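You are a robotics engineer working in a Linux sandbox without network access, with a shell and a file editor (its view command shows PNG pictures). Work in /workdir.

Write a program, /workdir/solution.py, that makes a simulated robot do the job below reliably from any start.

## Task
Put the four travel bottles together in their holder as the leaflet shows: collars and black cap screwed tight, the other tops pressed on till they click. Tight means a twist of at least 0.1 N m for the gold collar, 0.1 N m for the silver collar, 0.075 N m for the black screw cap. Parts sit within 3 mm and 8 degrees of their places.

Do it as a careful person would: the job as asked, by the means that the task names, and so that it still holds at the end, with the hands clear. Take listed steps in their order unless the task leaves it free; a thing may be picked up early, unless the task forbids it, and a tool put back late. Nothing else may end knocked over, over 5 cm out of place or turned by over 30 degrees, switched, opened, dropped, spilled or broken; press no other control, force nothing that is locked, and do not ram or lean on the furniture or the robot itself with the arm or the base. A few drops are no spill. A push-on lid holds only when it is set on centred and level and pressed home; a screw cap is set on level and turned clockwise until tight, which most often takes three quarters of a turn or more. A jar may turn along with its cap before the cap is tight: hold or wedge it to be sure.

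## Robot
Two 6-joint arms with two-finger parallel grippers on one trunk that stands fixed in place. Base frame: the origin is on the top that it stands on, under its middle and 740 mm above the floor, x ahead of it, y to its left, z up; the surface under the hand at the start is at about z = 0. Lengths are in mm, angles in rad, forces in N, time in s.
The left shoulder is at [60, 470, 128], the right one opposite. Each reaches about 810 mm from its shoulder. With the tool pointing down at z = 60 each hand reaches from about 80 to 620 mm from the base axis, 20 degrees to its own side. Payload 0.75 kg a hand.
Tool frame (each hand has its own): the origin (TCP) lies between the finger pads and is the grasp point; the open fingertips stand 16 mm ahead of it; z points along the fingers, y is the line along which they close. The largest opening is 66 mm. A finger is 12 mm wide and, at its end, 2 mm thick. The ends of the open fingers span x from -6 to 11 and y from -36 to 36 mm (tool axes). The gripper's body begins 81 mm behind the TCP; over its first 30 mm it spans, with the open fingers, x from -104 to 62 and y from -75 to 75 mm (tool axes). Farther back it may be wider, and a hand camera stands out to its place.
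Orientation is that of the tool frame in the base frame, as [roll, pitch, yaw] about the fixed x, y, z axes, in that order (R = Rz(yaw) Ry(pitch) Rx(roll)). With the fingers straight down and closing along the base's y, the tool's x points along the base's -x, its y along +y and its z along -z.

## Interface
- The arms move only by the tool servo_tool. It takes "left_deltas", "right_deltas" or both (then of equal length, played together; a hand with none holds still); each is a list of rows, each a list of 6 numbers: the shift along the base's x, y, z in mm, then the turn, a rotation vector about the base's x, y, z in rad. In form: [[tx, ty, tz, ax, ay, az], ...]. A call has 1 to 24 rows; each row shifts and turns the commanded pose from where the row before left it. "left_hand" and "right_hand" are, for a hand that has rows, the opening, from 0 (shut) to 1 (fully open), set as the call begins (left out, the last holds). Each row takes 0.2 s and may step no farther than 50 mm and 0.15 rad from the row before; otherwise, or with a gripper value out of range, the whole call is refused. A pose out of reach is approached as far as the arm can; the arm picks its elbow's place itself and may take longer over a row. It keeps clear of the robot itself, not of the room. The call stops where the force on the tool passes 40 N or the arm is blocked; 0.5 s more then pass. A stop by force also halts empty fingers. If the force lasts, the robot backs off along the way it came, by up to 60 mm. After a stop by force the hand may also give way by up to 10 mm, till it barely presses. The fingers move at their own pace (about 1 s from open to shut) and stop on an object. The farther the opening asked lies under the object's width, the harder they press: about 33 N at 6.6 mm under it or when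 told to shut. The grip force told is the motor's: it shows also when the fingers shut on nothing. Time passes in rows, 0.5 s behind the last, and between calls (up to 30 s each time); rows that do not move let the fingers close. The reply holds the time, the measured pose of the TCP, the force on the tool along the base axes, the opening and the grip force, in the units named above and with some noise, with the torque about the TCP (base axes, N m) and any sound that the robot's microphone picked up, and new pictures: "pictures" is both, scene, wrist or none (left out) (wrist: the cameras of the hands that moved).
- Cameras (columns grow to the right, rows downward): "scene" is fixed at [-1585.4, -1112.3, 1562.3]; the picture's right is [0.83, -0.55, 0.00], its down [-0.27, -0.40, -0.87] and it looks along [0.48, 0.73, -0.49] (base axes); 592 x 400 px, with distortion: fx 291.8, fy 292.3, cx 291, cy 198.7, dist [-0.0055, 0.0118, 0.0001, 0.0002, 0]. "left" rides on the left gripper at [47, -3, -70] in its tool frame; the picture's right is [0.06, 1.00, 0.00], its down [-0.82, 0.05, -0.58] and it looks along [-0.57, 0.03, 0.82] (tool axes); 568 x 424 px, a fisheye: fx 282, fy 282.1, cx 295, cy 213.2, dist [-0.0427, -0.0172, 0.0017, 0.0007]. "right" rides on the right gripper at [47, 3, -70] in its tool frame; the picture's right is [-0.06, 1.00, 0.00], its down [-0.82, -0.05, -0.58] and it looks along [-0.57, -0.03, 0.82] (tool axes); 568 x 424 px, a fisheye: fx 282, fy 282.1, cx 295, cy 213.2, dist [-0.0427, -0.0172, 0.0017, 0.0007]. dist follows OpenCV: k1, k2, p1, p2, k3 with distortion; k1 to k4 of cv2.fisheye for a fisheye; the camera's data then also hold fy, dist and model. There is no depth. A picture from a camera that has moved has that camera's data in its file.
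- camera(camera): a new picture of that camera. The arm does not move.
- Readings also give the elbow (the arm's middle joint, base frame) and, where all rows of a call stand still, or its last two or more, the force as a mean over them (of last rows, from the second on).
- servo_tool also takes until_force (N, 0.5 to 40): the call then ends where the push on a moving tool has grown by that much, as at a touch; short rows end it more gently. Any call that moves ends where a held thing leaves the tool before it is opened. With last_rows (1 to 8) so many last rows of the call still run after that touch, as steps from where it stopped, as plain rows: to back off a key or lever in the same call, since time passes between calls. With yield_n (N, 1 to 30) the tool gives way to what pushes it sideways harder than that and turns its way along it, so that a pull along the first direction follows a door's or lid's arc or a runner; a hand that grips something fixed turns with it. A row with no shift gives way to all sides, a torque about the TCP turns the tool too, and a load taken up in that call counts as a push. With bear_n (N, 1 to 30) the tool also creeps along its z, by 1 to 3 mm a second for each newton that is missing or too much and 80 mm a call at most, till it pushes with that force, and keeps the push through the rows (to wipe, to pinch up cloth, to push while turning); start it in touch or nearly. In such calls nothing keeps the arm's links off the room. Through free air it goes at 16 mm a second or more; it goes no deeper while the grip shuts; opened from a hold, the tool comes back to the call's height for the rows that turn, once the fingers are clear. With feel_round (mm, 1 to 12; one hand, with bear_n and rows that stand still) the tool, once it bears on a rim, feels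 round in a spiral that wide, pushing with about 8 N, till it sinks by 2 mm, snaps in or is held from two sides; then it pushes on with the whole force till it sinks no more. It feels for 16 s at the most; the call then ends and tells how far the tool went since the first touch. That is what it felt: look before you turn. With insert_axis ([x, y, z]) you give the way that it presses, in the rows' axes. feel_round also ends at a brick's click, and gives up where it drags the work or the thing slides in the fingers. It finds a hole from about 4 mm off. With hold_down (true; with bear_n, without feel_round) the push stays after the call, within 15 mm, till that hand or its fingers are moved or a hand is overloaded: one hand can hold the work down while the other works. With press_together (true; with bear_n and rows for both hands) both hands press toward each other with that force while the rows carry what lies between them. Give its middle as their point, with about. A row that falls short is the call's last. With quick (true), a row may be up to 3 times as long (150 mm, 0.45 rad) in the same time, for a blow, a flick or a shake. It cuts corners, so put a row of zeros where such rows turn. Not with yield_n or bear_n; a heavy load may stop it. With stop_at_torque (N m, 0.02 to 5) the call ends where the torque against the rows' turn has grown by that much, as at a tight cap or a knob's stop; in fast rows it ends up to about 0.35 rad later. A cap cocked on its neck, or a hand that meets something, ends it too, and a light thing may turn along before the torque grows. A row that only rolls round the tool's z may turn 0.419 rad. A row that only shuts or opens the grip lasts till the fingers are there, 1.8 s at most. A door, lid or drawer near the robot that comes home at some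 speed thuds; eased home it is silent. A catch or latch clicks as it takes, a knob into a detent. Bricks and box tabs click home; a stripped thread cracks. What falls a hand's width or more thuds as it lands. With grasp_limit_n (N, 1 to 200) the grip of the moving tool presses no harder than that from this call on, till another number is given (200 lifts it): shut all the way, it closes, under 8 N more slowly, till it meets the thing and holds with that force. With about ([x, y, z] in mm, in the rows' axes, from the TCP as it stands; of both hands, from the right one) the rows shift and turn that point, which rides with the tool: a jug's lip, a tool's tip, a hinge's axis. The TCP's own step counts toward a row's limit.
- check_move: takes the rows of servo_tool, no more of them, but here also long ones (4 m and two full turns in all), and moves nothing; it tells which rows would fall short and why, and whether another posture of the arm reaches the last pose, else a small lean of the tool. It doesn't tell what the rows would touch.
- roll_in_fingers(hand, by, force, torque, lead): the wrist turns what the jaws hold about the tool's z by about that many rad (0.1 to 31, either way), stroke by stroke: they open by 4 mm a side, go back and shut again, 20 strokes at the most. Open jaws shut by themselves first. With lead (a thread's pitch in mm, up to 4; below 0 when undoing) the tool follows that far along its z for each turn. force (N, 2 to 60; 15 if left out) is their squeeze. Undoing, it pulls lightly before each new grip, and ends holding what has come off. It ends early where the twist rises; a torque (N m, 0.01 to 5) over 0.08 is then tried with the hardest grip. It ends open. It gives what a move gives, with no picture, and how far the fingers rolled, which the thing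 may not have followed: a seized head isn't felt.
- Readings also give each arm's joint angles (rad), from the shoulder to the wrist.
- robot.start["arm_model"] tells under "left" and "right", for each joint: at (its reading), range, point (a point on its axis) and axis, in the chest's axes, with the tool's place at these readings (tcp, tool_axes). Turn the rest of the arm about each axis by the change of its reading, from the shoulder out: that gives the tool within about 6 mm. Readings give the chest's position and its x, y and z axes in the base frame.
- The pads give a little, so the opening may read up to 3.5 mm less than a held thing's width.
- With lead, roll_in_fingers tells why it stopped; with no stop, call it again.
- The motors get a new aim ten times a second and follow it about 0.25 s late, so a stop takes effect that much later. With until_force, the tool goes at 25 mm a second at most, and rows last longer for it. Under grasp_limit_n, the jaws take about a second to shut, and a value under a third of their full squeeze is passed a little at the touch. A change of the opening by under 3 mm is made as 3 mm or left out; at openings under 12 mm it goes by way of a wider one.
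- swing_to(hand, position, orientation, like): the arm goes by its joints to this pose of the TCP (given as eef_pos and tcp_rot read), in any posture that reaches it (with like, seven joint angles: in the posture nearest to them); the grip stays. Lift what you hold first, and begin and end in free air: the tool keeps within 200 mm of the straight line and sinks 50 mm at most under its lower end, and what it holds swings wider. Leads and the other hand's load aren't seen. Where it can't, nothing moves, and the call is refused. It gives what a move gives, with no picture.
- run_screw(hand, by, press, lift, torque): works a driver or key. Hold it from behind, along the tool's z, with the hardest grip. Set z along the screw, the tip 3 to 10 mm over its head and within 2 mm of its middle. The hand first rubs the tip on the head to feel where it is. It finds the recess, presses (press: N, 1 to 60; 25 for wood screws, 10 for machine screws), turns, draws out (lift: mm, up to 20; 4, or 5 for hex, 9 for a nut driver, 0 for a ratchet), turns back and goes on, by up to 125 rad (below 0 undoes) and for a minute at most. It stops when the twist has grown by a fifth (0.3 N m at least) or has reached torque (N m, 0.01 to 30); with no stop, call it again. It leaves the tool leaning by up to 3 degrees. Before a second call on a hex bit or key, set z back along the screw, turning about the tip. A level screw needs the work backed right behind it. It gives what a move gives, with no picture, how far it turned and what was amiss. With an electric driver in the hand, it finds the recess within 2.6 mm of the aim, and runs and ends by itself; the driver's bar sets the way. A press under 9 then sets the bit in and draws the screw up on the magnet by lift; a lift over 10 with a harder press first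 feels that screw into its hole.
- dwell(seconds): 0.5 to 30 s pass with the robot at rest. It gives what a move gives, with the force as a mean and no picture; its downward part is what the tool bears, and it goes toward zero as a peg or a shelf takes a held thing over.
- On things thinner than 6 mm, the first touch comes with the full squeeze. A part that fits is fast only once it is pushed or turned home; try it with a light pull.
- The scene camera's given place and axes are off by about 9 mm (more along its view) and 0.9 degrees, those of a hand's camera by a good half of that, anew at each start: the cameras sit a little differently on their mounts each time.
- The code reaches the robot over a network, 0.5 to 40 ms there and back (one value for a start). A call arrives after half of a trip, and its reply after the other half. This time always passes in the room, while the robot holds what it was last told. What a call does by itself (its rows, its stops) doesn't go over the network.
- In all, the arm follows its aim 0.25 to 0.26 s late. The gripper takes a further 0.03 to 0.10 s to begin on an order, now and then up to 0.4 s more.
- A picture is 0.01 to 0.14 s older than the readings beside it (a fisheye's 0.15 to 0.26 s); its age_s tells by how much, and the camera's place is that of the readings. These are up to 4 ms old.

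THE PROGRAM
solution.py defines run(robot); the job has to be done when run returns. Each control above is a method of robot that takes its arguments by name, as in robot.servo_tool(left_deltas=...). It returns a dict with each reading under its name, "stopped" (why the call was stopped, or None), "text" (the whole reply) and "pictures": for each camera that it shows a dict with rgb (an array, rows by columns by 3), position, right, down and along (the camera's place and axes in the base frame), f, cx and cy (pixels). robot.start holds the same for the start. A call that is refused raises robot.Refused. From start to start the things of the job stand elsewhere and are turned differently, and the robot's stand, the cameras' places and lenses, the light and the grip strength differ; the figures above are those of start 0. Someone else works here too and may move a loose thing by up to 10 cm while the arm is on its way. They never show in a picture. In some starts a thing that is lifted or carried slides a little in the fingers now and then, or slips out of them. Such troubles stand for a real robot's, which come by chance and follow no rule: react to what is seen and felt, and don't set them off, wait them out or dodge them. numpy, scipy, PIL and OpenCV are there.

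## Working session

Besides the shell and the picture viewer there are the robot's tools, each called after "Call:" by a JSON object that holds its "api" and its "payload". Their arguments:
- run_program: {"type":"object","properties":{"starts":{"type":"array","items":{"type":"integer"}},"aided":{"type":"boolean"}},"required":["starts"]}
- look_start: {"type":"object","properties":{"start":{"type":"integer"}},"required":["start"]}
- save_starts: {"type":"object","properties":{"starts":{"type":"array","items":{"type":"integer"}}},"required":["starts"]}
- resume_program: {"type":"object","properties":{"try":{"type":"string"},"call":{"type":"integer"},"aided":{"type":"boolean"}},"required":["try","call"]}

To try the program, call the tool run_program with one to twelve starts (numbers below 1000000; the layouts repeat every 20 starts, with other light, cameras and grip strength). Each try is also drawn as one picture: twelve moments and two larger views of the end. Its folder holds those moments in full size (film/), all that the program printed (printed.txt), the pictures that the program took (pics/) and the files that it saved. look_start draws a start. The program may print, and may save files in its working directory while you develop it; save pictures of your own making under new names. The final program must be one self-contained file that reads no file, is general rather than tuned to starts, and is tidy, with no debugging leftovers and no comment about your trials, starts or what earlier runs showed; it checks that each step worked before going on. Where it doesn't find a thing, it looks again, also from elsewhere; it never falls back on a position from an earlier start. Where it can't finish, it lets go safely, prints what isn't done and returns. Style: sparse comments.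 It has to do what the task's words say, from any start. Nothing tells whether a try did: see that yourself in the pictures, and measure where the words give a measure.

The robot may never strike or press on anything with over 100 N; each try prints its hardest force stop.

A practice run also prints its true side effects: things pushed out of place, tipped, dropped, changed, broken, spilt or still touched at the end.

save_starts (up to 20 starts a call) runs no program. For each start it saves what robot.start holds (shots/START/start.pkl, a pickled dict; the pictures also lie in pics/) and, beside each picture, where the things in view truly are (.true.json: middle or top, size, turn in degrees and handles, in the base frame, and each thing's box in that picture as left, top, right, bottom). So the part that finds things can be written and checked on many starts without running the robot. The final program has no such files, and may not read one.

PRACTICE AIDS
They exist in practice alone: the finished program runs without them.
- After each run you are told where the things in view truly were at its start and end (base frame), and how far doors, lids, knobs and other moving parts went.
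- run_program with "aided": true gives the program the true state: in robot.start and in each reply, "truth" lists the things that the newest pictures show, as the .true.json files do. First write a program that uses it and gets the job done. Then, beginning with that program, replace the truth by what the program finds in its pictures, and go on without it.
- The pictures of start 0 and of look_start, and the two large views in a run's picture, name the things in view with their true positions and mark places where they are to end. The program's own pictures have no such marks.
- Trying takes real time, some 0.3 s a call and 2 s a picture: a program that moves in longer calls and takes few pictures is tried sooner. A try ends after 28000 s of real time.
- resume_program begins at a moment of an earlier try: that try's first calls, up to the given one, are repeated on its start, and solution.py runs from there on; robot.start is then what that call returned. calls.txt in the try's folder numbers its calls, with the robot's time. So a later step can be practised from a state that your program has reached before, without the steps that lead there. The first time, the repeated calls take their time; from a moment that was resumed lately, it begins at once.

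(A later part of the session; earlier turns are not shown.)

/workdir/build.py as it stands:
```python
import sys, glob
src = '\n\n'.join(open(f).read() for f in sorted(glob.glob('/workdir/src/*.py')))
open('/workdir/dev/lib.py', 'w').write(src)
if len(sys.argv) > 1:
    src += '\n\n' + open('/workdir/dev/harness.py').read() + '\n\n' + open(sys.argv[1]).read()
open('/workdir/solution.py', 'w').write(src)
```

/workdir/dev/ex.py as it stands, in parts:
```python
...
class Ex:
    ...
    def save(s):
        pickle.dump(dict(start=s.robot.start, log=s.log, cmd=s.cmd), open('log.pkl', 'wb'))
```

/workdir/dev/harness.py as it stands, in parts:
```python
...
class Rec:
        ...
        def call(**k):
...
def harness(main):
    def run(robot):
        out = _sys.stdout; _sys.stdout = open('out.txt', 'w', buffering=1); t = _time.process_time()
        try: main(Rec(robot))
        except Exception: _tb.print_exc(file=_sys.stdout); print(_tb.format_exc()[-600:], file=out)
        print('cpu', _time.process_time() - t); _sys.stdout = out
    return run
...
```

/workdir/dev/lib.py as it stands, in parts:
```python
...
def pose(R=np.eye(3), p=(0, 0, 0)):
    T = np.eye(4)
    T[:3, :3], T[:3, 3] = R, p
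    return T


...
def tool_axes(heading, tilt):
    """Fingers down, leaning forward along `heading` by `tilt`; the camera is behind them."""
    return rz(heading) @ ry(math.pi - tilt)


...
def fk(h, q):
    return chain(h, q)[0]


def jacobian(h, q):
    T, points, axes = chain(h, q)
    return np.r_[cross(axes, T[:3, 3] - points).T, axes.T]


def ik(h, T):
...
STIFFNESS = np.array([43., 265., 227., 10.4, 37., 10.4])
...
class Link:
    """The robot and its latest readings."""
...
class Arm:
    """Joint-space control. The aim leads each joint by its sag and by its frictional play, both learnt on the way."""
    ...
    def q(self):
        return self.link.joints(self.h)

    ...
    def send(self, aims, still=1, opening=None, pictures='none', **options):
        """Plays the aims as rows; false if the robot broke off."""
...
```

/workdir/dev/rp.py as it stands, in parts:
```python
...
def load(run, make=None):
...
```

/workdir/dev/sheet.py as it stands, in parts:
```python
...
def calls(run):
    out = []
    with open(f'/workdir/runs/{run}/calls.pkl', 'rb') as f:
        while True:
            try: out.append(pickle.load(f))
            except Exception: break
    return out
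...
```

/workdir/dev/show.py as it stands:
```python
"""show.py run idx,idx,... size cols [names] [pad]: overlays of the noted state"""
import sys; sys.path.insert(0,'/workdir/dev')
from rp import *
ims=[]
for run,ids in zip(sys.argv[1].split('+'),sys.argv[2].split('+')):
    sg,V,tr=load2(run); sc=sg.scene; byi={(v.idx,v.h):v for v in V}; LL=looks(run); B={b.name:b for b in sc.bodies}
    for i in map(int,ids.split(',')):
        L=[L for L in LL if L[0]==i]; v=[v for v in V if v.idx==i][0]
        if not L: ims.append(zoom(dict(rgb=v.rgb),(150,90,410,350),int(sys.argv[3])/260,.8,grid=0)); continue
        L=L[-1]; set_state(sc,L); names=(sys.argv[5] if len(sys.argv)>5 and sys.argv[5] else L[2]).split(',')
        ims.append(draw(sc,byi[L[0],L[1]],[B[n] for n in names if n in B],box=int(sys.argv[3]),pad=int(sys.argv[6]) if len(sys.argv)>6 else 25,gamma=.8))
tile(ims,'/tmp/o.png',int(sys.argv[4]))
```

```bash
cd /workdir && cat runs/009_start0/out.txt | cut -c1-260 | head -150
```

```text
[18 48s] cal True True
   spray bottle     0.95 [ 0.07  6.02 -0.01]
   dropper bottle   0.94 [ 0.06  4.49 -0.03]
   roller bottle    0.91 [ 1.04  5.59 -0.02]
   dabber bottle    0.94 [-0.05  5.23 -0.04]
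   blue cap         0.88 [ 2.43  5.08 -0.25]
   gold collar      0.67 [1.83 5.71 0.1 ]
   red bulb         0.94 [ 1.51  4.57 -0.03]
   black screw cap  0.94 [ 1.28  5.32 -0.05]
   silver collar    0.91 [0.12 5.36 0.13]
   spray head       0.82 [ 1.31  4.38 -0.05]
   roller ball      0.87 [ 1.59  5.12 -0.13]
[18 48s] spray bottle plan 0.16 left 15 0.1s ([425.0, -16.0, 37.0], 166.0, 0, [0.0, 74.0])
[19 58s]    see l bottle q0.97 n141 
[20 59s]    see l bottle q0.97 n153 
[24 65s]    see l bottle q0.97 n132 [0.6 0.  0.3 0.1 0.2 0.2]
[25 67s] held F [-0.6, 0.3, -4.3] M [-0.01, -0.07, -0.01] op 18.0 12.9 in hand [2.38 0.07 0.29] [ 0.    0.56 -0.  ]
[26 70s]    see l bottle q0.96 n132 
[27 71s]    see l bottle q0.97 n132 
[29 72s]    see l bottle q0.97 n132 
[34 76s]    see l bottle q0.96 n131 
[39 80s]    see l bottle q0.96 n132 
[41 83s]    see l bottle q0.97 n75 
[41 83s] short 1.4 F [2.0, -1.8, 7.1] M [0.28, 0.2, -0.12] op 18.0 13.4 ([290.0, 10.0, 45.0], 180.0, 0, [8.0, 82.0]) None
[43 86s]    see l bottle q0.97 n85 [-0.2 -0.3  0.8  0.5  0.4 -1. ]
[43 86s] done [-0.2  -0.34  0.76] ([290.0, 10.0, 45.0], 180.0, 0, [8.0, 82.0]) None
[43 86s] dropper bottle plan 0.17 left 15 0.2s ([235.0, 13.0, 34.0], 124.0, 0, [0.0, 68.0])
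[44 88s]    see l bottle q0.95 n126 
[45 89s]    see l bottle q0.94 n131 
[49 96s]    see l bottle q0.93 n107 [-1.1  0.2  0.3 -0.2 -0.6  0.1]
[50 97s] held F [-1.1, -2.1, -6.3] M [-0.11, -0.07, 0.11] op 15.1 13.4 in hand [-0.19  0.23  0.21] [-0.2  -0.74  0.05]
[51 101s]    see l bottle q0.85 n107 
[52 102s]    see l bottle q0.89 n106 
[57 106s]    see l bottle q0.89 n107 
[59 107s]    see l bottle q0.84 n106 
[60 108s]    see l bottle q0.98 n55 
[60 108s] short 1.9 F [2.7, -5.6, 9.1] M [0.34, -0.01, -0.07] op 15.1 12.3 ([290.0, -56.0, 42.0], 89.0, 0, [8.0, 76.0]) None
[62 112s]    see l bottle q0.97 n77 [ 0.  -0.3  1.5  0.4  0.   0.2]
[62 112s] done [ 0.03 -0.29  1.52] ([290.0, -55.0, 42.0], 90.0, 0, [8.0, 76.0]) None
[62 112s] roller bottle plan 0.30 right 0 0.1s ([357.0, -87.0, 37.0], -92.0, 0, [0.0, 74.0])
[64 120s]    see r bottle q0.77 n109 
[65 121s]    see r bottle q0.74 n108 
[67 126s]    see r bottle q0.66 n78 
[68 127s] held F [1.1, 0.4, -6.0] M [0.09, 0.01, 0.05] op 13.3 12.9 in hand [-0.78 -0.28 -1.48] [ 0.17 -0.53 -0.  ]
[69 130s]    see r bottle q0.72 n76 
[70 131s]    see r bottle q0.70 n78 
[75 135s]    see r bottle q0.74 n76 
[80 139s]    see r bottle q0.67 n74 MOVED [-1.  -0.3 -0.9  0.4 -1.4 -2.1]
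[85 144s]    see r bottle q0.71 n77 [ 0.4 -0.1  0.3  0.1  0.6 -0.2]
[90 149s]    see r bottle q0.94 n47 
[90 149s] short 17.4 F [-0.2, -1.8, 28.6] M [-0.52, 0.65, 0.2] op 13.3 12.8 ([291.0, -113.0, 59.0], -94.0, 2, [21.0, 96.0]) None
[92 154s]    see r bottle q0.97 n60 [ 0.1  0.   1.  -0.7  0.3 -0.2]
[92 154s] done [0.14 0.02 0.96] ([290.0, -113.0, 45.0], -90.0, 0, [8.0, 82.0]) None
[92 154s] dabber bottle plan 0.15 right 15 0.1s ([369.0, 64.0, 27.0], -19.0, 0, [0.0, 54.0])
[93 156s]    see r bottle q0.97 n118 
[94 158s]    see r bottle q0.97 n121 
[98 164s]    see r bottle q0.98 n95 [-0.8 -0.3 -0.7  0.3 -0.2  0.1]
[99 166s] held F [1.8, 2.9, -4.8] M [0.08, -0.08, -0.11] op 15.1 12.7 in hand [ 1.83 -0.37  1.15] [ 0.3   0.35 -0.08]
[100 170s]    see r bottle q0.96 n95 
[101 171s]    see r bottle q0.98 n96 
[106 175s]    see r bottle q0.97 n95 
[107 177s]    see r bottle q0.97 n41 
[107 177s] short 1.2 F [-1.3, -0.6, 11.3] M [-0.25, 0.1, -0.14] op 15.1 12.3 ([290.0, -170.0, 35.0], 0.0, 0, [8.0, 62.0]) None
[109 180s]    see r bottle q0.97 n61 [ 0.5  0.5  1.5 -0.3  0.3  0.4]
[109 180s] done [0.52 0.45 1.48] ([290.0, -170.0, 35.0], 0.0, 0, [8.0, 62.0]) None
[109 180s] spray pump plan 2.31 right 0 0.1s ([350.0, -303.0, 51.0], -90.0, 0, [8.0, 94.0])
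[110 184s]    see r pump q0.97 n47 [ 0.6 -0.   0.   0.  -0.2 -0. ]
[111 185s]    see r pump q0.97 n50 
[115 191s]    see r pump q0.00 n0 MISS 
[116 193s] held F [0.9, -0.4, -4.6] M [0.08, -0.04, -0.09] op 10.8 14.5 in hand [ 0.65 -0.01  1.77] [-0.    0.22  0.  ]
[117 197s]    see r bottle q0.98 n57 [-0.1  0.2  0.9 -0.3 -0.3  0.3] | pump q0.64 n72 MOVED [ 2.1 -0.1 -5.7  0.2  4.2 -0.2]
[118 198s]    see r bottle q0.95 n62  | pump q0.65 n72 MOVED [ 0.8  0.2 -3.1 -0.  -0.2 -0.2]
[120 199s]    see r bottle q0.97 n63  | pump q0.57 n79 MOVED [ 1.4  0.  -4.3  0.   0.7 -0.1]
[122 200s]    see r bottle q0.98 n64  | pump q0.57 n76 [-0.3  0.  -0.7  0.  -0.8 -0.2]
[123 203s]    see r bottle q0.98 n45 MOVED [ 0.2  0.5  0.  -0.1  1.2  0.1] | pump q0.38 n45 MISS 
[127 206s]    see r bottle q0.98 n40  | pump q0.39 n54 MISS 
[128 208s]    see r bottle q0.97 n43  | pump q0.39 n46 MISS 
[128 208s] short 12.1 F [-0.2, 3.1, 15.9] M [-0.11, -0.05, -0.1] op 10.8 14.4 ([292.0, 12.0, 63.0], -45.0, 1, [20.0, 106.0]) ([291.0, 11.0, 45.0], -180.0, 1, [8.0, 83.0])
[130 211s]    see r pump q0.98 n53 [ 1.   0.6  1.9  1.1 -1.1  0. ]
[130 211s] done [0.79 0.36 1.99] ([291.0, 11.0, 63.0], -44.0, 0, [20.0, 106.0]) ([290.0, 10.0, 45.0], -180.0, 0, [8.0, 82.0])
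[130 211s] pipette plan 2.31 right 0 0.1s ([350.0, -348.0, 49.0], -90.0, 0, [12.0, 86.0])
[131 215s]    see r pipette q0.95 n31 [ 0.8  0.5  0.   0.5 -0.5  0. ]
[132 216s]    see r pipette q0.94 n32 [ 0.5 -0.1  0.  -0.2 -0.5  0. ]
[136 222s]    see r pipette q0.00 n15 MISS 
[137 224s] held F [0.6, -0.6, -4.3] M [0.07, -0.08, -0.06] op 7.2 18.8 in hand [ 0.3  -0.01 -0.76] [ 0.    0.02 -0.  ]
[138 227s]    see r bottle q0.92 n44  | pipette q0.69 n41 MOVED [-0.7 -0.2  2.6  0.3 -4.   0.2]
[139 229s]    see r bottle q0.92 n41  | pipette q0.69 n40 
[141 230s]    see r bottle q0.89 n42  | pipette q0.67 n41 
[142 232s]    see r bottle q0.95 n37  | pipette q0.00 n0 MISS 
[143 233s]    see r bottle q0.90 n34 MOVED [ 0.4  0.7 -0.  -0.9  0.1  0.5] | pipette q0.00 n0 MISS 
[143 233s] short -1.1 F [0.6, 2.9, 4.3] M [-0.12, 0.07, -0.15] op 7.2 18.8 ([291.0, -54.0, 56.0], -56.0, 5, [18.0, 94.0]) ([290.0, -54.0, 43.0], 90.0, 2, [8.0, 77.0])
[145 236s]    see r pipette q0.97 n26 [ 0.5 -0.2  1.9  1.2 -0.3  0.1]
[145 236s] done [ 0.33 -0.29  1.86] ([291.0, -55.0, 55.0], -55.0, 0, [18.0, 92.0]) ([290.0, -55.0, 42.0], 90.0, 0, [8.0, 76.0])
[145 236s] glass stopper plan 0.33 right 0 0.1s ([350.0, -438.0, 64.0], -90.0, 0, [28.0, 100.0])
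[146 240s]    see r stopper q0.92 n63 
[147 242s]    see r stopper q0.90 n66 
[149 246s]    see r stopper q0.85 n70 
[150 248s] held F [0.3, -1.0, -5.5] M [0.06, -0.1, 0.02] op 16.9 12.9 in hand [ 0.19  0.19 -1.36] [-0.15 -0.19  0.  ]
[151 252s]    see r bottle q0.99 n47  | stopper q0.72 n100 [-0.5 -0.   0.7 -0.  -0.1  0. ]
[152 253s]    see r bottle q0.98 n47  | stopper q0.62 n99 
[153 255s]    see r bottle q0.95 n30  | stopper q0.71 n68 
[154 256s]    see r bottle q0.98 n23  | stopper q0.63 n64 
[154 256s] short 1.1 F [1.4, 1.4, 11.5] M [-0.18, 0.17, 0.09] op 16.9 12.5 ([291.0, -169.0, 57.0], -30.0, 0, [21.0, 93.0]) ([291.0, -169.0, 35.0], 0.0, 0, [8.0, 62.0])
[155 258s] push 8 True [-0.03 -0.09  0.3 ] F [-1.99, -3.43, 12.66] M [0.17, -0.04, -0.02] op 16.9 12.9 ([291.0, -169.0, 57.0], -30.0, 1, [21.0, 93.0])
[156 260s] push 16 True [-0.01 -0.54 -3.43] F [0.14, -0.46, 16.77] M [0.15, -0.05, 0.07] op 16.9 13.5 ([291.0, -170.0, 57.0], -30.0, 0, [21.0, 93.0])
[157 262s] push 24 True [ -4.05  -5.07 -15.4 ] F [-0.28, -0.72, 9.5] M [0.03, 0.01, 0.02] op 14.0 16.7 ([290.0, -170.0, 57.0], -34.0, 0, [21.0, 93.0])
[158 264s] push 30 True [0.04 0.05 0.37] F [-1.04, -0.95, 31.99] M [0.03, -0.1, -0.06] op 13.7 16.2 ([290.0, -170.0, 57.0], -34.0, 0, [21.0, 93.0])
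[161 269s]    see r stopper q0.52 n70 [-0.7 -0.5  1.4  0.6 -0.3 -0. ]
[161 269s] done [-0.68 -0.46  1.18] ([290.0, -171.0, 57.0], -33.0, 0, [21.0, 93.0]) ([289.0, -171.0, 35.0], 0.0, 0, [8.0, 62.0])
[161 269s] gold collar plan 0.54 right 15 0.1s ([553.0, -352.0, 7.0], 139.0, 0, [0.0, 14.0])
[162 273s]    see r collar q0.94 n99 
[163 274s]    see r collar q0.92 n100 
[169 284s] TROUBLE missed
[169 284s] silver collar plan 0.62 left 15 0.1s ([383.0, 147.0, 7.0], -143.0, 0, [0.0, 14.0])
[171 292s]    see l collar q0.86 n92 
[172 293s]    see l collar q0.92 n92 
[176 299s]    see l collar q0.82 n77 [ 0.8 -0.1  0.6 -0.  -0.  -0.2]
[177 301s] held F [-0.6, -1.0, -6.5] M [-0.06, -0.09, 0.06] op 23.0 12.2 in hand [-0.49 -0.03 -0.03] [ 0.03 -0.03 -0.01]
[178 304s]    see l bottle q0.95 n59 MOVED [-0.6 -1.1 -0.1  0.5 -0.  -1.6] | pipette q0.98 n25 [-0.1 -0.1 -0.9 -0.2  0.   0. ] | collar q0.86 n78 
[179 305s]    see l bottle q0.97 n59  | pipette q0.99 n12  | collar q0.87 n77 
[181 306s]    see l bottle q0.96 n60  | pipette q0.98 n12  | collar q0.89 n78 
[182 309s]    see l bottle q0.96 n48 MOVED [ 1.7 -1.1  0.6  1.8  1.7  0.6] | pipette q0.49 n26 MISS  | collar q0.74 n55 MOVED [-3.5 -0.  -2.  -0.5 -0.7  0.2]
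[182 309s] short 7.6 F [3.4, -8.2, 9.3] M [0.13, -0.07, -0.09] op 22.3 14.6 ([294.0, -60.0, 80.0], 176.0, 0, [73.0, 87.0]) ([292.0, -57.0, 44.0], 90.0, 6, [8.0, 80.0])
[184 312s]    see l collar q0.63 n68 [ 0.7  0.4  0.2  0.4  0.1 -0.2]
[184 312s] done [0.58 0.44 0.19] ([290.0, -55.0, 78.0], 176.0, 0, [71.0, 85.0]) ([290.0, -55.0, 42.0], 90.0, 0, [8.0, 76.0])
[184 312s] spray head plan 0.31 left 0 0.2s ([127.0, -56.0, 7.0], -122.0, 0, [0.0, 14.0])
[185 315s]    see l head q0.98 n29 [ 0.1 -0.6 -0.   0.  -0.   0. ]
[186 318s]    see l head q0.95 n42 
[190 324s]    see l head q0.65 n32 
[191 326s] held F [1.0, -2.1, -5.4] M [-0.04, -0.02, -0.01] op 13.7 13.5 in hand [-0.46 -0.01 -1.95] [-0.22 -0.04  0.  ]
[192 330s]    see l bottle q0.85 n68  | pump q0.98 n51 [ 0.1 -0.  -1.5 -0.5  0.4 -0. ] | head q0.82 n29 
[193 331s]    see l bottle q0.89 n58  | pump q0.98 n29  | head q0.82 n29 
[198 335s]    see l bottle q0.89 n61 MOVED [-1.8 -1.4  0.1 -1.1  1.6  0.8] | pump q0.99 n33  | head q0.84 n29 
[200 337s]    see l bottle q0.86 n59 [ 0.4  0.2 -0.2  0.  -0.4 -0.8] | pump q0.98 n32  | head q0.82 n29 
[201 338s]    see l bottle q0.87 n64 MOVED [ 0.2 -0.6  0.1  0.9 -0.3 -1. ] | pump q0.95 n29 MOVED [ 0.3 -1.3  1.3  0.5  0.3  0. ] | head q0.79 n29 
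[201 338s] short 6.3 F [0.8, -2.8, 10.0] M [0.27, -0.04, 0.07] op 13.3 13.4 ([292.0, 8.0, 111.0], 165.0, 2, [104.0, 119.0]) ([290.0, 9.0, 45.0], -180.0, 1, [8.0, 83.0])
[202 340s] push 8 True [ 1.28  2.22 -0.51] F [-6.93, 8.18, 7.38] M [-0.03, -0.1, 0.08] op 13.3 13.8 ([293.0, 10.0, 111.0], 164.0, 2, [104.0, 118.0])
[203 342s] push 16 True [ 4.15  4.37 -9.53] F [-0.41, -2.12, 12.63] M [0.15, -0.1, 0.02] op 12.6 14.9 ([297.0, 15.0, 110.0], 166.0, 22, [100.0, 120.0])
[204 344s] push 24 True [  6.85   9.48 -21.42] F [0.15, -2.15, 10.82] M [0.04, 0.0, 0.0] op 6.8 13.2 ([298.0, 13.0, 110.0], 159.0, 20, [100.0, 120.0])
[205 346s] push 30 True [ 1.43  1.61 -6.89] F [-2.96, 1.67, 24.96] M [-0.08, -0.26, -0.08] op 5.0 14.3 ([297.0, 12.0, 110.0], 160.0, 16, [101.0, 119.0])
[208 350s]    see l head q0.83 n42 [-0.1  0.   1.8 -0.5 -0.3  0. ]
[208 350s] done [-0.1  -0.05  1.74] ([293.0, 11.0, 110.0], 148.0, 13, [101.0, 118.0]) ([290.0, 10.0, 45.0], -180.0, 0, [8.0, 82.0])
cpu 11.907240137999999
```

```bash
cd /workdir && rm -f /tmp/o.png; python dev/show.py 009_start0 115,117,118,122,123,128 400 3 && ls runs/009_start0 runs/009_start0/film
```

```text
runs/009_start0:
calls.pkl
calls.txt
ctl.txt
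film
film.png
looks.pkl
out.txt
pics
printed.txt
solution.py

runs/009_start0/film:
00_0s.png
01_17s.png
02_41s.png
03_65s.png
04_88s.png
05_108s.png
06_137s.png
07_164s.png
08_208s.png
09_246s.png
10_309s.png
11_350s.png
```

View /tmp/o.png

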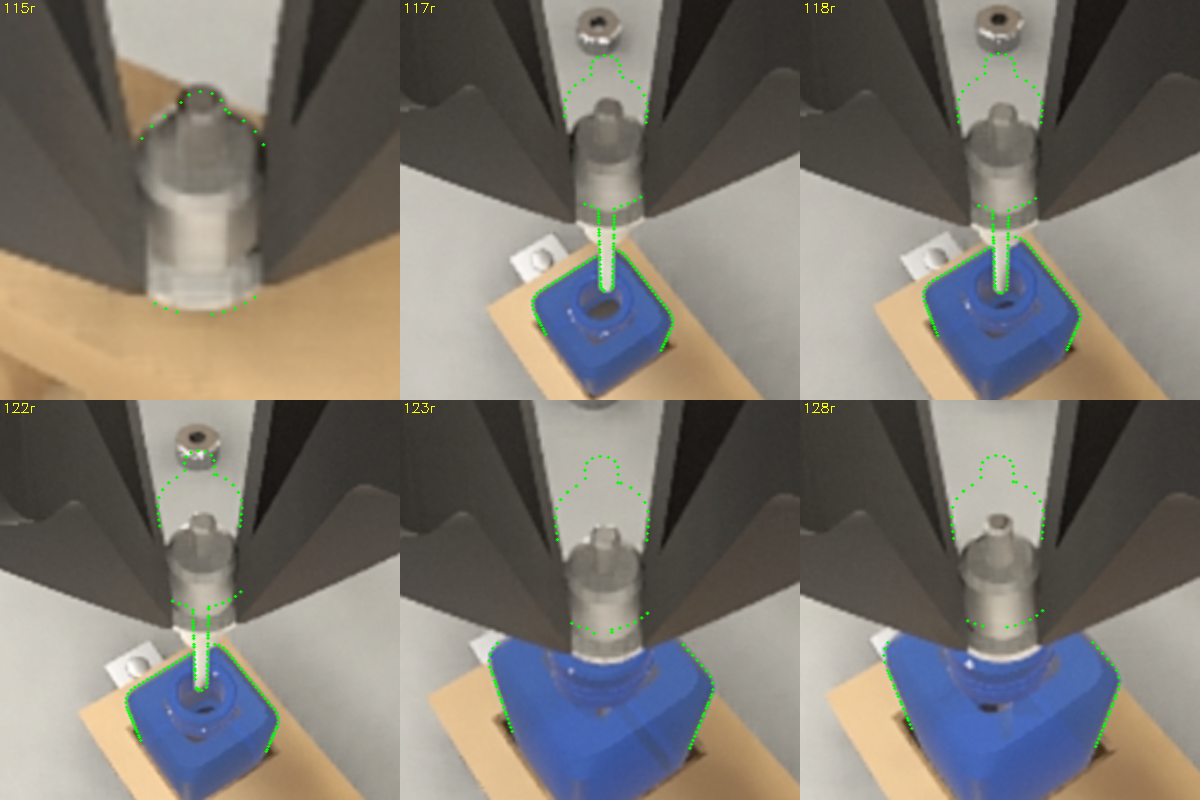

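```bash
cd /workdir && cat > dev/m_stair.py <<'EOF'
def main(robot):
    link = Link(robot); h = 'right'; arm = Arm(link, h)
    arm.run([ik(h, pose(tool_axes(.6, 0), [280, -60, 170]))], .7)
    for j in range(6):
        out = []
        for s in [1]*22 + [-1]*26 + [1]*4:
            a = arm.aim.copy(); a[j] += s * (.002 if j in (1, 2) else .001); arm.send([a], 0); out.append(np.r_[arm.aim, arm.q])
        out = np.array(out); q = (out[:, 6:] - out[0, 6:]) * 1000
        print('joint', j, ' '.join('%d' % round(v) for v in q[:, j]), '| others', np.ptp(q, axis=0).round())
        np.save(f'stair{j}.npy', out)
    print(link.reply['text'])
run = harness(main)
EOF
python build.py dev/m_stair.py
```

```text
(no output)
```

Call:
{"api": "run_program", "payload": {"starts": [0,14], "aided": true}}

```text
start 0: the program ran to its end; ended at 226 s after 313 calls; force stops 0; side effects: none; picture: runs/010_start0/film.png
truly, at the start (base frame, mm): spray bottle middle [425.0, -16.0, 37.0], turned 166.0 degrees; dropper bottle middle [235.0, 13.0, 34.0], turned 124.0 degrees; roller bottle middle [357.0, -87.0, 37.0], turned -92.0 degrees; dabber bottle middle [369.0, 64.0, 27.0], turned -19.0 degrees; spray pump middle [350.0, -303.0, 51.0], turned -90.0 degrees; pipette middle [350.0, -348.0, 49.0], turned -90.0 degrees; gold collar middle [553.0, -352.0, 7.0], turned 139.0 degrees; spray head middle [127.0, -56.0, 7.0], turned -122.0 degrees; blue cap middle [403.0, -427.0, 17.0], turned 68.0 degrees; silver collar middle [383.0, 147.0, 7.0], turned -143.0 degrees; red bulb middle [427.0, -186.0, 9.0], turned -10.0 degrees; roller ball middle [455.0, -284.0, 7.0], turned -92.0 degrees; black screw cap middle [347.0, -191.0, 11.0], turned -135.0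 degrees; glass stopper middle [350.0, -438.0, 64.0], turned -90.0 degrees; bottle leaflet middle [599.0, -80.0, 133.0], turned -90.0 degrees
truly, at the end (base frame, mm): spray bottle middle [425.0, -16.0, 37.0], turned 166.0 degrees; dropper bottle middle [235.0, 13.0, 34.0], turned 124.0 degrees; roller bottle middle [357.0, -87.0, 37.0], turned -92.0 degrees; dabber bottle middle [369.0, 64.0, 27.0], turned -19.0 degrees; spray pump middle [350.0, -303.0, 51.0], turned -90.0 degrees; pipette middle [350.0, -348.0, 49.0], turned -90.0 degrees; gold collar middle [553.0, -352.0, 7.0], turned 139.0 degrees; spray head middle [127.0, -56.0, 7.0], turned -122.0 degrees; silver collar middle [383.0, 147.0, 7.0], turned -143.0 degrees; red bulb middle [427.0, -186.0, 9.0], turned -10.0 degrees; roller ball middle [455.0, -284.0, 7.0], turned -92.0 degrees; black screw cap middle [347.0, -191.0, 11.0], turned -135.0 degrees; bottle leaflet middle [599.0, -80.0, 133.0], turned -90.0 degrees

start 14: the program ran to its end; ended at 228 s after 313 calls; force stops 0; side effects: none; picture: runs/010_start14/film.png
truly, at the start (base frame, mm): spray bottle middle [267.0, 322.0, 37.0], turned -32.0 degrees; dropper bottle middle [208.0, 148.0, 34.0], turned 59.0 degrees; roller bottle middle [396.0, -71.0, 37.0], turned 175.0 degrees; dabber bottle middle [352.0, 63.0, 27.0], turned -130.0 degrees; spray pump middle [350.0, -253.0, 51.0], turned -90.0 degrees; pipette middle [350.0, -298.0, 49.0], turned -90.0 degrees; gold collar middle [255.0, -439.0, 7.0], turned 122.0 degrees; spray head middle [354.0, -69.0, 7.0], turned 146.0 degrees; blue cap middle [297.0, -291.0, 17.0], turned -118.0 degrees; silver collar middle [312.0, 201.0, 7.0], turned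 -179.0 degrees; red bulb middle [358.0, 305.0, 9.0], turned -157.0 degrees; roller ball middle [163.0, -169.0, 7.0], turned -148.0 degrees; black screw cap middle [201.0, -94.0, 11.0], turned 76.0 degrees; glass stopper middle [350.0, -388.0, 64.0], turned -90.0 degrees; bottle leaflet middle [599.0, -30.0, 133.0], turned -90.0 degrees; perfume box middle [670.0, -440.0, 63.0], turned -89.0 degrees
truly, at the end (base frame, mm): spray bottle middle [267.0, 322.0, 37.0], turned -32.0 degrees; dropper bottle middle [208.0, 148.0, 34.0], turned 59.0 degrees; roller bottle middle [396.0, -71.0, 37.0], turned 175.0 degrees; dabber bottle middle [352.0, 63.0, 27.0], turned -130.0 degrees; spray pump middle [350.0, -253.0, 51.0], turned -90.0 degrees; pipette middle [350.0, -298.0, 49.0], turned -90.0 degrees; gold collar middle [255.0, -439.0, 7.0], turned 122.0 degrees; spray head middle [354.0, -69.0, 7.0], turned 146.0 degrees; blue cap middle [297.0, -291.0, 17.0], turned -118.0 degrees; silver collar middle [312.0, 201.0, 7.0], turned -179.0 degrees; red bulb middle [358.0, 305.0, 9.0], turned -157.0 degrees; roller ball middle [163.0, -169.0, 7.0], turned -148.0 degrees; black screw cap middle [201.0, -94.0, 11.0], turned 76.0 degrees; bottle leaflet middle [599.0, -30.0, 133.0], turned -90.0 degrees
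```

```bash
cd /workdir && cat runs/010_start0/out.txt | cut -c1-330; grep joint runs/010_start14/out.txt | cut -c1-330
```

```text
joint 0 0 2 4 4 6 6 6 7 7 7 9 9 11 13 13 13 16 16 18 18 18 18 18 18 18 18 18 18 18 18 18 18 18 16 16 16 16 16 14 14 13 11 11 9 7 7 4 4 4 4 4 4 | others [18.  0.  5.  5.  7. 11.]
joint 1 0 0 2 2 3 3 7 7 9 12 12 19 19 19 21 24 28 28 31 31 35 37 37 37 37 37 37 37 37 37 37 37 37 37 37 37 37 31 31 30 24 21 21 16 16 16 12 10 10 10 10 10 | others [ 2. 37.  4.  5. 12.  0.]
joint 2 0 2 2 7 7 7 14 14 14 21 21 21 28 28 28 32 33 40 40 40 46 47 47 47 47 40 35 35 35 35 33 28 25 25 25 23 21 16 7 7 2 2 0 0 0 0 0 -3 -3 -3 -3 -3 | others [ 2.  0. 50.  5. 17.  0.]
joint 3 0 0 0 0 0 3 3 3 9 9 9 9 9 9 12 12 12 12 12 16 16 19 19 19 19 19 17 17 17 17 17 17 17 17 7 7 7 7 7 7 7 7 7 7 -3 -3 -3 -3 -3 -3 -3 -2 | others [ 0.  0.  7. 22.  9.  0.]
joint 4 0 0 0 0 0 10 10 10 10 9 7 17 17 17 17 17 17 17 17 24 30 28 28 28 28 28 17 17 17 17 17 17 21 14 14 14 14 14 14 14 14 14 3 3 3 3 3 3 5 5 5 0 | others [ 0.  0.  4.  5. 30.  0.]
joint 5 0 0 0 0 1 1 1 1 1 1 1 1 1 1 15 15 15 15 15 15 15 15 15 15 15 15 15 15 15 15 15 15 15 15 15 14 14 14 14 14 14 7 7 7 3 3 3 3 3 3 3 3 | others [ 0.  0.  2.  5.  9. 15.]
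time_s: 225.9
left_eef_pos: [337.4, 103.0, 244.1]
left_tcp_rot: [3.126, -0.014, 3.135]
left_ft_force: [-0.4, 1.1, -0.6]
left_moment: [0.12, 0.03, 0.02]
left_opening: 65.9
left_finger_force: 0.1
left_joint angles: [0.923, 0.396, 0.0, 0.967, 0.002, 1.801, 0.915]
left_elbow: [163.1, 334.0, 381.9]
right_eef_pos: [277.5, -60.3, 159.1]
right_tcp_rot: [-3.128, -0.023, -2.538]
right_ft_force: [1.7, 2.8, -0.9]
right_moment: [-0.08, 0.09, -0.12]
right_opening: 65.9
right_finger_force: 0.1
right_joint angles: [1.084, 0.394, 0.0, 1.255, -0.002, 1.522, 0.478]
right_elbow: [140.2, -320.2, 381.9]
right joints allow a turn about the tool's z of: [2.443, -3.491]
chest position: [-0.0, -0.0, 127.9]
chest axes: [[1.0, 0.0, 0.0], [0.0, 1.0, 0.0], [0.0, 0.0, 1.0]]
cpu 0.5918258089999999
joint 0 0 2 2 3 3 5 5 7 9 10 10 10 14 14 14 16 16 19 19 19 19 23 23 23 23 23 23 23 23 23 23 23 23 23 23 17 17 17 17 17 17 14 14 12 12 12 10 10 10 10 10 10 | others [23.  0.  1.  3.  7.  5.]
joint 1 0 0 2 4 6 6 11 13 13 14 23 23 23 23 28 28 28 30 32 39 39 41 41 41 41 41 42 41 41 41 42 42 42 41 41 41 39 35 30 30 30 28 27 27 25 20 16 16 16 16 16 16 | others [ 0. 42.  7.  5. 14.  3.]
joint 2 0 0 6 6 9 9 13 16 16 16 21 21 23 25 32 32 32 37 39 41 41 44 44 44 44 42 42 42 41 37 37 34 30 25 25 25 21 21 18 14 13 13 11 9 9 -3 -3 -3 -3 -3 -1 -1 | others [ 0.  2. 47.  5. 11.  2.]
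joint 3 0 0 0 0 6 6 6 6 6 6 6 6 6 13 13 13 13 13 13 13 22 22 22 22 22 22 22 22 15 13 13 13 13 13 13 13 13 13 6 6 6 6 6 1 0 0 0 0 0 0 0 0 | others [ 0.  0.  0. 22.  7.  2.]
joint 4 0 0 0 5 5 5 5 5 3 10 10 10 10 10 10 10 17 17 17 17 17 17 17 17 17 17 17 17 17 17 17 19 10 10 10 10 10 10 10 10 10 3 3 3 3 3 3 3 3 3 3 3 | others [ 0.  0.  5.  1. 19.  0.]
joint 5 0 0 0 0 0 0 0 0 0 5 5 5 5 5 9 9 9 14 14 14 14 14 14 14 14 14 14 14 16 16 16 16 16 16 16 16 16 16 7 7 7 7 7 7 7 7 7 -2 -2 -2 -2 -2 | others [ 1.  0.  0.  0.  0. 18.]
left_joint angles: [0.733, 0.223, 0.0, 1.323, 0.002, 1.623, 0.728]
right_joint angles: [1.087, 0.394, 0.0, 1.239, -0.002, 1.518, 0.471]
right joints allow a turn about the tool's z of: [2.443, -3.491]
```

```bash
cd /workdir && cat > /tmp/s.py <<'EOF'
import sys; sys.path.insert(0,'/workdir/dev')
from rp import *
C=calls('010_start0'); h='right'
R=[c[2] for c in C][2:]
np.set_printoptions(precision=1)
for j in (2,4):
    S=np.load(f'runs/010_start0/stair{j}.npy')
    print('joint',j)
    for k in range(0,30):
        r=R[52*j+k]; q=S[k,6:]; J=jacobian(h,q); tau=J.T@np.r_[np.array(r[h+'_ft_force'])/1000,r[h+'_moment']]
        print(k,'aim',(S[k,j]-S[0,j])*1e3,'q',((q-S[0,6:])*1e3).round().astype(int),'lead from torque',(-tau/STIFFNESS*1e3), 'pos err', (fk(h,q)-fk(h,S[k,:6]))[:3,3])
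EOF
python /tmp/s.py | sed 's/aim \([0-9]*\)\.[0-9e]*/aim \1/'
```

```text
joint 2
0 aim 0 q [0 0 0 0 0 0] lead from torque [ -8.4   3.2  14.5 -22.7  59.1   0.2] pos err [  0.7   1.  -12. ]
1 aim 2 q [ 0  0  2  0 -2  0] lead from torque [ -4.    2.9  15.2 -14.7  63.4  -2.7] pos err [  0.9   1.3 -12. ]
2 aim 4 q [ 0  0  2  0 -2  0] lead from torque [ 5.3  1.5 12.8  5.3 57.6  0.1] pos err [  1.1   1.7 -11.4]
3 aim 6 q [ 0  0  7  3 -2  0] lead from torque [ -8.6  -1.6   6.8 -20.7  42.6  -5.7] pos err [  0.2   1.4 -12.3]
4 aim 8 q [0 0 7 1 1 0] lead from torque [ 2.8 -1.2  4.4 -7.2 28.4 -6.5] pos err [  0.5   1.  -11.6]
5 aim 10 q [0 0 7 1 1 0] lead from torque [ -9.5   0.4   9.6 -21.8  44.8  -1.8] pos err [  0.7   1.4 -11. ]
6 aim 12 q [ 0  0 14  1 -4  0] lead from torque [-0.8  2.4 15.9 -7.7 68.7 -4.7] pos err [  0.6   1.3 -12.5]
7 aim 14 q [ 0  0 14  1  3  0] lead from torque [ 5.4  1.   7.2  3.9 30.5 -0.7] pos err [  0.2   0.4 -11.9]
8 aim 16 q [ 0  0 14  1  1  0] lead from torque [ 1.  -0.2  8.3 -0.5 39.4  1.1] pos err [  0.6   1.2 -11.3]
9 aim 18 q [ 0  0 21  1 -4  0] lead from torque [ 1.7  1.3 15.8 -7.3 72.1 -1.5] pos err [  0.5   1.  -12.8]
10 aim 20 q [ 0  0 21  0 -2  0] lead from torque [10.4 -1.2  7.9 13.4 46.   0.2] pos err [  0.7   1.  -12.2]
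11 aim 22 q [ 0  0 21  0 -2  0] lead from torque [ -4.3  -0.2   9.9 -15.4  52.6   0.3] pos err [  0.9   1.4 -11.6]
12 aim 24 q [ 0  0 28  1 -4  0] lead from torque [-2.6 -1.3  8.9 -2.7 50.1 -7. ] pos err [  0.4   0.8 -13.1]
13 aim 26 q [ 0  0 28  3 -2  0] lead from torque [ -0.8   2.   12.6  -0.8  52.3 -11.9] pos err [  0.    1.  -12.5]
14 aim 28 q [-2  0 28  1 -2  0] lead from torque [ 1.8  2.2 11.5 -3.4 51.   2.3] pos err [  1.4   0.8 -11.9]
15 aim 30 q [-2  0 32  1 -2  0] lead from torque [ 2.8  2.  13.5  0.5 56.6 -0.7] pos err [  1.2   0.4 -12.4]
16 aim 32 q [-2  0 33  1 -2  0] lead from torque [ -2.9   1.5  14.  -12.9  61.6   2.4] pos err [  1.3   0.6 -12.1]
17 aim 34 q [-2  0 40  1 -7  0] lead from torque [ 4.   3.1 16.4  1.4 67.1  4.3] pos err [  1.2   0.4 -13.6]
18 aim 36 q [-2  0 40  0 -2  0] lead from torque [ 3.4 -1.4  6.1 -2.5 37.7  0.5] pos err [  1.1  -0.2 -13. ]
19 aim 38 q [-2  0 40  0 -2  0] lead from torque [ -3.3   1.1  10.4 -16.2  44.8  -2.3] pos err [  1.3   0.2 -12.4]
20 aim 40 q [-2  0 46  0 -6  0] lead from torque [ -3.8   1.9  16.  -11.9  70.2   2.4] pos err [  1.3   0.1 -13.6]
21 aim 42 q [-2  0 47  0 -7  0] lead from torque [ -8.5   1.7  14.9 -21.   65.2   1.4] pos err [  1.4   0.4 -13.3]
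22 aim 40 q [-2  0 47  0 -7  0] lead from torque [ -7.2   0.1   8.7 -22.6  43.9  -2.4] pos err [  1.2   0.  -13.9]
23 aim 38 q [-2  0 47  0 -7  0] lead from torque [ -3.4  -0.7   7.2 -14.7  39.8  -3.4] pos err [  1.   -0.4 -14.5]
24 aim 36 q [-2  0 47  0 -4  0] lead from torque [ 3.3 -5.8 -4.8 -0.7  1.2  3.4] pos err [  0.5  -1.3 -15. ]
25 aim 34 q [-2  0 40  0  1  0] lead from torque [ -0.7  -5.4 -10.3  -6.7 -27.4   0.3] pos err [  0.6  -1.1 -13.5]
26 aim 32 q [-2  0 35  0  5  0] lead from torque [ -4.3  -5.1  -9.6 -11.  -25.8   1.1] pos err [  0.6  -1.2 -12.6]
27 aim 30 q [-2  0 35  1 -4  0] lead from torque [ 4.8  0.6 12.1 10.2 55.6 -3. ] pos err [  1.    0.1 -13.3]
28 aim 28 q [-2  0 35  3 -4  0] lead from torque [-7.7 -1.5  7.7 -8.3 41.6 -3.3] pos err [  0.5  -0.1 -13.9]
29 aim 26 q [ 0  0 35  3 -2  0] lead from torque [-2.  -4.7 -1.9  2.7 10.8 -3.3] pos err [ -0.7  -0.4 -14.5]
joint 4
0 aim 0 q [0 0 0 0 0 0] lead from torque [-5.4 -1.3  2.9 -4.5 17.7 -5.9] pos err [  0.2   0.4 -13.8]
1 aim 0 q [0 0 0 0 0 0] lead from torque [ 5.2 -1.8  3.6 13.6 23.2 -4.9] pos err [  0.3   0.6 -13.8]
2 aim 1 q [0 0 0 0 0 0] lead from torque [ 6.5 -2.2  6.4 14.6 39.9 -6.9] pos err [  0.4   0.8 -13.8]
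3 aim 2 q [0 0 0 0 0 0] lead from torque [-4.2 -1.8  8.1 -4.3 47.3 -0.1] pos err [  0.5   1.  -13.8]
4 aim 3 q [0 0 0 0 0 0] lead from torque [ 3.8 -1.5  7.9 12.6 45.6 -5. ] pos err [  0.6   1.1 -13.8]
5 aim 4 q [ 0  0  0 -1 10  0] lead from torque [ -8.5  -3.8  -0.2 -19.3  15.3   1.1] pos err [ -0.1  -0.6 -13.7]
6 aim 5 q [ 0  0  0 -1 10  0] lead from torque [-1.7 -4.2 -1.  -8.4 13.6  1.1] pos err [ -0.   -0.4 -13.7]
7 aim 6 q [ 0  0  0 -1 10  0] lead from torque [ 1.6 -4.  -0.6  0.6 13.3  1. ] pos err [  0.1  -0.2 -13.7]
8 aim 7 q [ 0  0  0 -1 10  0] lead from torque [ -4.   -1.8   7.1 -10.7  43.4   2.1] pos err [  0.2  -0.  -13.7]
9 aim 8 q [ 0  0  0 -1  9  0] lead from torque [ 5.   0.9 10.5 -2.1 48.  -4.5] pos err [  0.4   0.3 -13.7]
10 aim 9 q [ 0  0  0 -1  7  0] lead from torque [-1.2  0.8 12.1 -6.3 55.6 -0.8] pos err [  0.6   0.9 -13.7]
11 aim 10 q [ 0  0  0  4 17  0] lead from torque [ -2.4  -5.5  -8.5  -5.  -19.3  -9.8] pos err [ -1.1  -0.3 -13.7]
12 aim 11 q [ 0  0  0  4 17  0] lead from torque [ -7.5  -5.4  -8.1  -8.7 -17.8  -7. ] pos err [ -1.   -0.1 -13.7]
13 aim 12 q [ 0  0  0  4 17  0] lead from torque [ -7.1  -7.6  -9.4  -9.3 -16.7  -8.9] pos err [ -0.9   0.1 -13.7]
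14 aim 13 q [ 0  0  0  4 17  0] lead from torque [  1.4  -7.7  -9.9   1.9 -18.7  -9.8] pos err [ -0.8   0.3 -13.7]
15 aim 14 q [ 0  0  0  4 17  0] lead from torque [-3.6 -2.9  2.8  1.9 23.8 -6.2] pos err [ -0.7   0.4 -13.7]
16 aim 15 q [ 0  0  0  4 17  0] lead from torque [ -7.2  -3.4   3.3  -9.5  28.  -10. ] pos err [ -0.6   0.6 -13.7]
17 aim 16 q [ 0  0  0  4 17  0] lead from torque [-14.6  -3.7   2.9 -23.6  27.5 -10.9] pos err [ -0.5   0.8 -13.7]
18 aim 17 q [ 0  0  0  4 17  0] lead from torque [ -4.8  -2.2   3.5  -5.9  25.4 -10.9] pos err [ -0.4   1.  -13.7]
19 aim 18 q [ 0  0  0  2 24  0] lead from torque [ 0.5 -6.6 -6.  -3.3 -3.  -2.7] pos err [ -0.6  -0.3 -13.6]
20 aim 19 q [ 0  0  0  2 30  0] lead from torque [ -6.7  -5.6  -9.  -19.4 -21.3   3.4] pos err [ -1.1  -1.2 -13.6]
21 aim 20 q [ 0  0  0  2 28  0] lead from torque [-0.1 -0.2  5.2 -6.9 25.4 -0.6] pos err [ -0.8  -0.6 -13.6]
22 aim 19 q [ 0  0  0  2 28  0] lead from torque [ -4.   -1.9   3.2 -14.3  22.5  -5.5] pos err [ -0.9  -0.8 -13.6]
23 aim 18 q [ 0  0  0  2 28  0] lead from torque [ 8.7 -0.5  4.1  8.5 20.7 -0.6] pos err [ -1.   -1.  -13.6]
24 aim 17 q [ 0  0  0  2 28  0] lead from torque [ -6.6  -4.7  -6.9 -18.8 -15.    1.4] pos err [ -1.1  -1.2 -13.6]
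25 aim 16 q [ 0  0  0  2 28  0] lead from torque [  3.2  -6.   -7.7  -0.7 -13.6  -1.6] pos err [ -1.2  -1.3 -13.6]
26 aim 15 q [ 0  0  0  4 17  0] lead from torque [-4.7  0.1 11.1 -2.3 53.2 -5.2] pos err [ -0.6   0.6 -13.7]
27 aim 14 q [ 0  0  0  4 17  0] lead from torque [-0.7  2.  12.8  2.5 54.3 -8. ] pos err [ -0.7   0.4 -13.7]
28 aim 13 q [ 0  0  0  4 17  0] lead from torque [ -8.1   0.8  11.4 -12.8  52.2  -8.9] pos err [ -0.8   0.3 -13.7]
29 aim 12 q [ 0  0  0  4 17  0] lead from torque [-19.5  -3.3   1.6 -32.4  21.3  -8.9] pos err [ -0.9   0.1 -13.7]
```

```bash
cd /workdir && cat > /tmp/s.py <<'EOF'
import sys; sys.path.insert(0,'/workdir/dev')
from rp import *
C=calls('010_start0'); h='right'
R=[c[2] for c in C][2:]
for j,ks in ((4,range(0,16)),(5,range(8,20)),(3,range(2,16))):
    S=np.load(f'runs/010_start0/stair{j}.npy')
    print('joint',j)
    for k in ks:
        r=R[52*j+k]; q=S[k,6:]
        print(k,'q',((q-S[0,6:])*1e3).round().astype(int),r[h+'_ft_force'],r[h+'_moment'], np.array(r[h+'_eef_pos']), np.array(r[h+'_tcp_rot'])*1000)
print(C[100][1])
EOF
python /tmp/s.py
```

```text
joint 4
0 q [0 0 0 0 0 0] [1.2, 3.6, -0.3] [-0.12, -0.03, -0.06] [277.6 -60.  158.3] [-3129.   -21. -2534.]
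1 q [0 0 0 0 0 0] [2.6, 4.1, -0.5] [-0.13, -0.01, -0.05] [277.6 -60.  158.3] [-3129.   -21. -2534.]
2 q [0 0 0 0 0 0] [3.9, 6.4, -0.7] [-0.05, -0.05, -0.07] [277.6 -60.  158.3] [-3129.   -21. -2534.]
3 q [0 0 0 0 0 0] [3.8, 8.0, -0.4] [-0.03, -0.02, 0.0] [277.6 -60.  158.3] [-3129.   -21. -2534.]
4 q [0 0 0 0 0 0] [4.2, 7.4, -0.3] [-0.05, -0.07, -0.05] [277.6 -60.  158.3] [-3129.   -21. -2534.]
5 q [ 0  0  0 -1 10  0] [0.4, 2.4, -2.2] [0.1, 0.0, 0.01] [277.1 -61.6 158.4] [-3124.   -28. -2534.]
6 q [ 0  0  0 -1 10  0] [0.7, 1.6, -2.6] [0.15, -0.01, 0.01] [277.1 -61.7 158.4] [-3124.   -30. -2534.]
7 q [ 0  0  0 -1 10  0] [1.1, 1.7, -2.3] [0.08, -0.01, 0.01] [277.1 -61.7 158.4] [-3124.   -30. -2534.]
8 q [ 0  0  0 -1 10  0] [3.4, 7.1, -0.6] [0.05, 0.03, 0.02] [277.1 -61.7 158.4] [-3124.   -30. -2534.]
9 q [ 0  0  0 -1  9  0] [4.7, 8.1, 1.3] [-0.03, 0.12, -0.05] [277.2 -61.5 158.4] [-3124.   -28. -2534.]
10 q [ 0  0  0 -1  7  0] [5.0, 9.7, 1.4] [-0.08, 0.09, -0.01] [277.3 -61.3 158.4] [-3124.   -27. -2534.]
11 q [ 0  0  0  4 17  0] [-2.4, -3.6, -3.7] [0.08, -0.09, -0.1] [275.7 -62.8 158.4] [-3122.   -39. -2534.]
12 q [ 0  0  0  4 17  0] [-2.6, -3.1, -3.6] [0.05, -0.12, -0.07] [275.7 -62.8 158.4] [-3122.   -39. -2534.]
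13 q [ 0  0  0  4 17  0] [-2.5, -2.9, -4.8] [0.04, -0.11, -0.09] [275.7 -62.8 158.4] [-3122.   -39. -2534.]
14 q [ 0  0  0  4 17  0] [-2.0, -3.6, -4.9] [0.06, -0.08, -0.1] [275.7 -62.8 158.4] [-3122.   -39. -2534.]
15 q [ 0  0  0  4 17  0] [1.8, 4.4, -1.2] [-0.12, -0.07, -0.06] [275.7 -62.8 158.4] [-3122.   -39. -2534.]
joint 5
8 q [ 0  0  0 -2  9  1] [-2.1, -2.1, -3.2] [0.11, 0.0, 0.11] [277.2 -60.5 159. ] [-3128.   -26. -2536.]
9 q [ 0  0  0 -2  9  1] [-2.0, -6.5, -3.9] [0.11, 0.02, 0.14] [277.1 -60.8 159. ] [-3128.   -26. -2536.]
10 q [ 0  0  0 -2  9  1] [-2.8, -5.5, -3.6] [0.13, 0.02, 0.13] [277.1 -60.8 159. ] [-3128.   -26. -2536.]
11 q [ 0  0  0 -2  9  1] [-1.5, -4.0, -3.7] [0.11, 0.05, 0.12] [277.1 -60.8 159. ] [-3128.   -26. -2536.]
12 q [ 0  0  0 -2  9  1] [-1.8, -3.2, -3.3] [0.11, 0.05, 0.14] [277.1 -60.8 159. ] [-3128.   -26. -2536.]
13 q [ 0  0  0 -2  9  1] [-2.0, -3.1, -3.9] [0.08, 0.04, 0.09] [277.1 -60.8 159. ] [-3128.   -26. -2536.]
14 q [ 0  0  0 -5  9 15] [-2.5, -3.9, -3.3] [0.1, 0.05, 0.1] [277.4 -61.  159. ] [-3124.   -24. -2550.]
15 q [ 0  0  0 -5  9 15] [-1.0, -3.9, -3.6] [0.11, 0.07, 0.11] [277.5 -61.  159. ] [-3124.   -24. -2550.]
16 q [ 0  0  0 -5  9 15] [-2.0, -3.8, -3.5] [0.11, 0.02, 0.11] [277.5 -61.  159. ] [-3124.   -24. -2550.]
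17 q [ 0  0  0 -5  9 15] [-2.1, -4.1, -3.2] [0.1, 0.02, 0.13] [277.5 -61.  159. ] [-3124.   -24. -2550.]
18 q [ 0  0  0 -5  9 15] [-1.6, -3.6, -3.8] [0.07, 0.04, 0.12] [277.5 -61.  159. ] [-3124.   -24. -2550.]
19 q [ 0  0  0 -5  9 15] [-1.4, -2.9, -4.0] [0.09, 0.03, 0.13] [277.5 -61.  159. ] [-3124.   -24. -2550.]
joint 3
2 q [0 0 0 0 0 0] [2.3, 3.2, -0.4] [0.08, 0.04, 0.0] [277.7 -59.5 160.2] [-3131.   -21. -2534.]
3 q [0 0 0 0 0 0] [3.1, 5.1, -0.6] [0.06, 0.04, 0.04] [277.7 -59.5 160.2] [-3131.   -21. -2534.]
4 q [0 0 0 0 0 0] [2.4, 3.9, 0.8] [0.08, 0.01, 0.02] [277.7 -59.5 160.2] [-3131.   -21. -2534.]
5 q [ 0  0  1  3 -5  0] [5.8, 10.5, 2.4] [-0.1, -0.03, -0.03] [277.6 -58.3 159.7] [-3136.   -17. -2534.]
6 q [ 0  0  1  3 -5  0] [4.3, 11.4, 1.7] [-0.11, 0.0, -0.03] [277.6 -58.3 159.7] [-3136.   -17. -2534.]
7 q [ 0  0  3  3 -7  0] [5.7, 10.5, 2.4] [-0.12, -0.03, -0.03] [277.6 -58.4 159.2] [-3136.   -17. -2534.]
8 q [ 0  0  3  9 -5  0] [3.1, 6.6, 0.1] [0.06, -0.11, -0.03] [276.6 -58.2 159.4] [-3140.   -21. -2534.]
9 q [ 0  0  3  9 -5  0] [3.4, 7.3, 1.0] [0.06, -0.13, -0.04] [276.6 -58.2 159.4] [-3140.   -21. -2534.]
10 q [ 0  0  3  9 -3  0] [1.2, 1.7, -0.6] [0.08, -0.12, 0.01] [276.4 -58.4 159.4] [-3138.   -23. -2534.]
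11 q [ 0  0  3  9 -2  0] [0.8, 1.0, -2.2] [0.05, -0.13, 0.0] [276.2 -59.  159.2] [-3138.   -25. -2534.]
12 q [ 0  0  3  9 -2  0] [0.5, 1.5, -2.3] [0.07, -0.13, 0.02] [276.2 -59.  159.2] [-3138.   -25. -2534.]
13 q [ 0  0  3  9 -2  0] [0.7, 0.2, -2.0] [0.04, -0.15, 0.02] [276.2 -59.  159.2] [-3138.   -25. -2534.]
14 q [ 0  0  3 12 -3  0] [3.6, 8.3, 0.8] [-0.12, -0.04, -0.03] [275.8 -58.2 159.2] [ 3142.   -24. -2534.]
15 q [ 0  0  3 12 -3  0] [4.2, 7.4, 0.8] [-0.09, -0.03, -0.01] [275.8 -58.2 159.2] [ 3142.   -24. -2534.]
{'right_deltas': [[-0.04343263009616294, -0.08198964835186473, 0.9284854086692746, 0.0017673409433777406, -0.0009362189860612753, 1.5950117486240836e-17]], 'pictures': 'none'}
```

```bash
cd /workdir && cat > dev/m_stair.py <<'EOF'
def main(robot):
    link = Link(robot); h = 'right'; arm = Arm(link, h)
    arm.run([ik(h, pose(tool_axes(0, 0), [520, -470, 170]))], .7)
    for j, step in ((0, .2), (1, .2), (2, -.2), (5, .001), (4, .001), (3, .001)):
        d = np.zeros(6); d[j] = step
        link.call('servo_tool', right_deltas=[(d*10).tolist()]*4)
        out = []
        for s in [1]*60 + [-1]*40:
            r = link.call('servo_tool', right_deltas=[(d*s).tolist()]); out.append(np.r_[arm.q, r['right_ft_force'], r['right_moment']])
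        np.save(f'stair{j}.npy', out)
run = harness(main)
EOF
python build.py dev/m_stair.py
```

```text
(no output)
```

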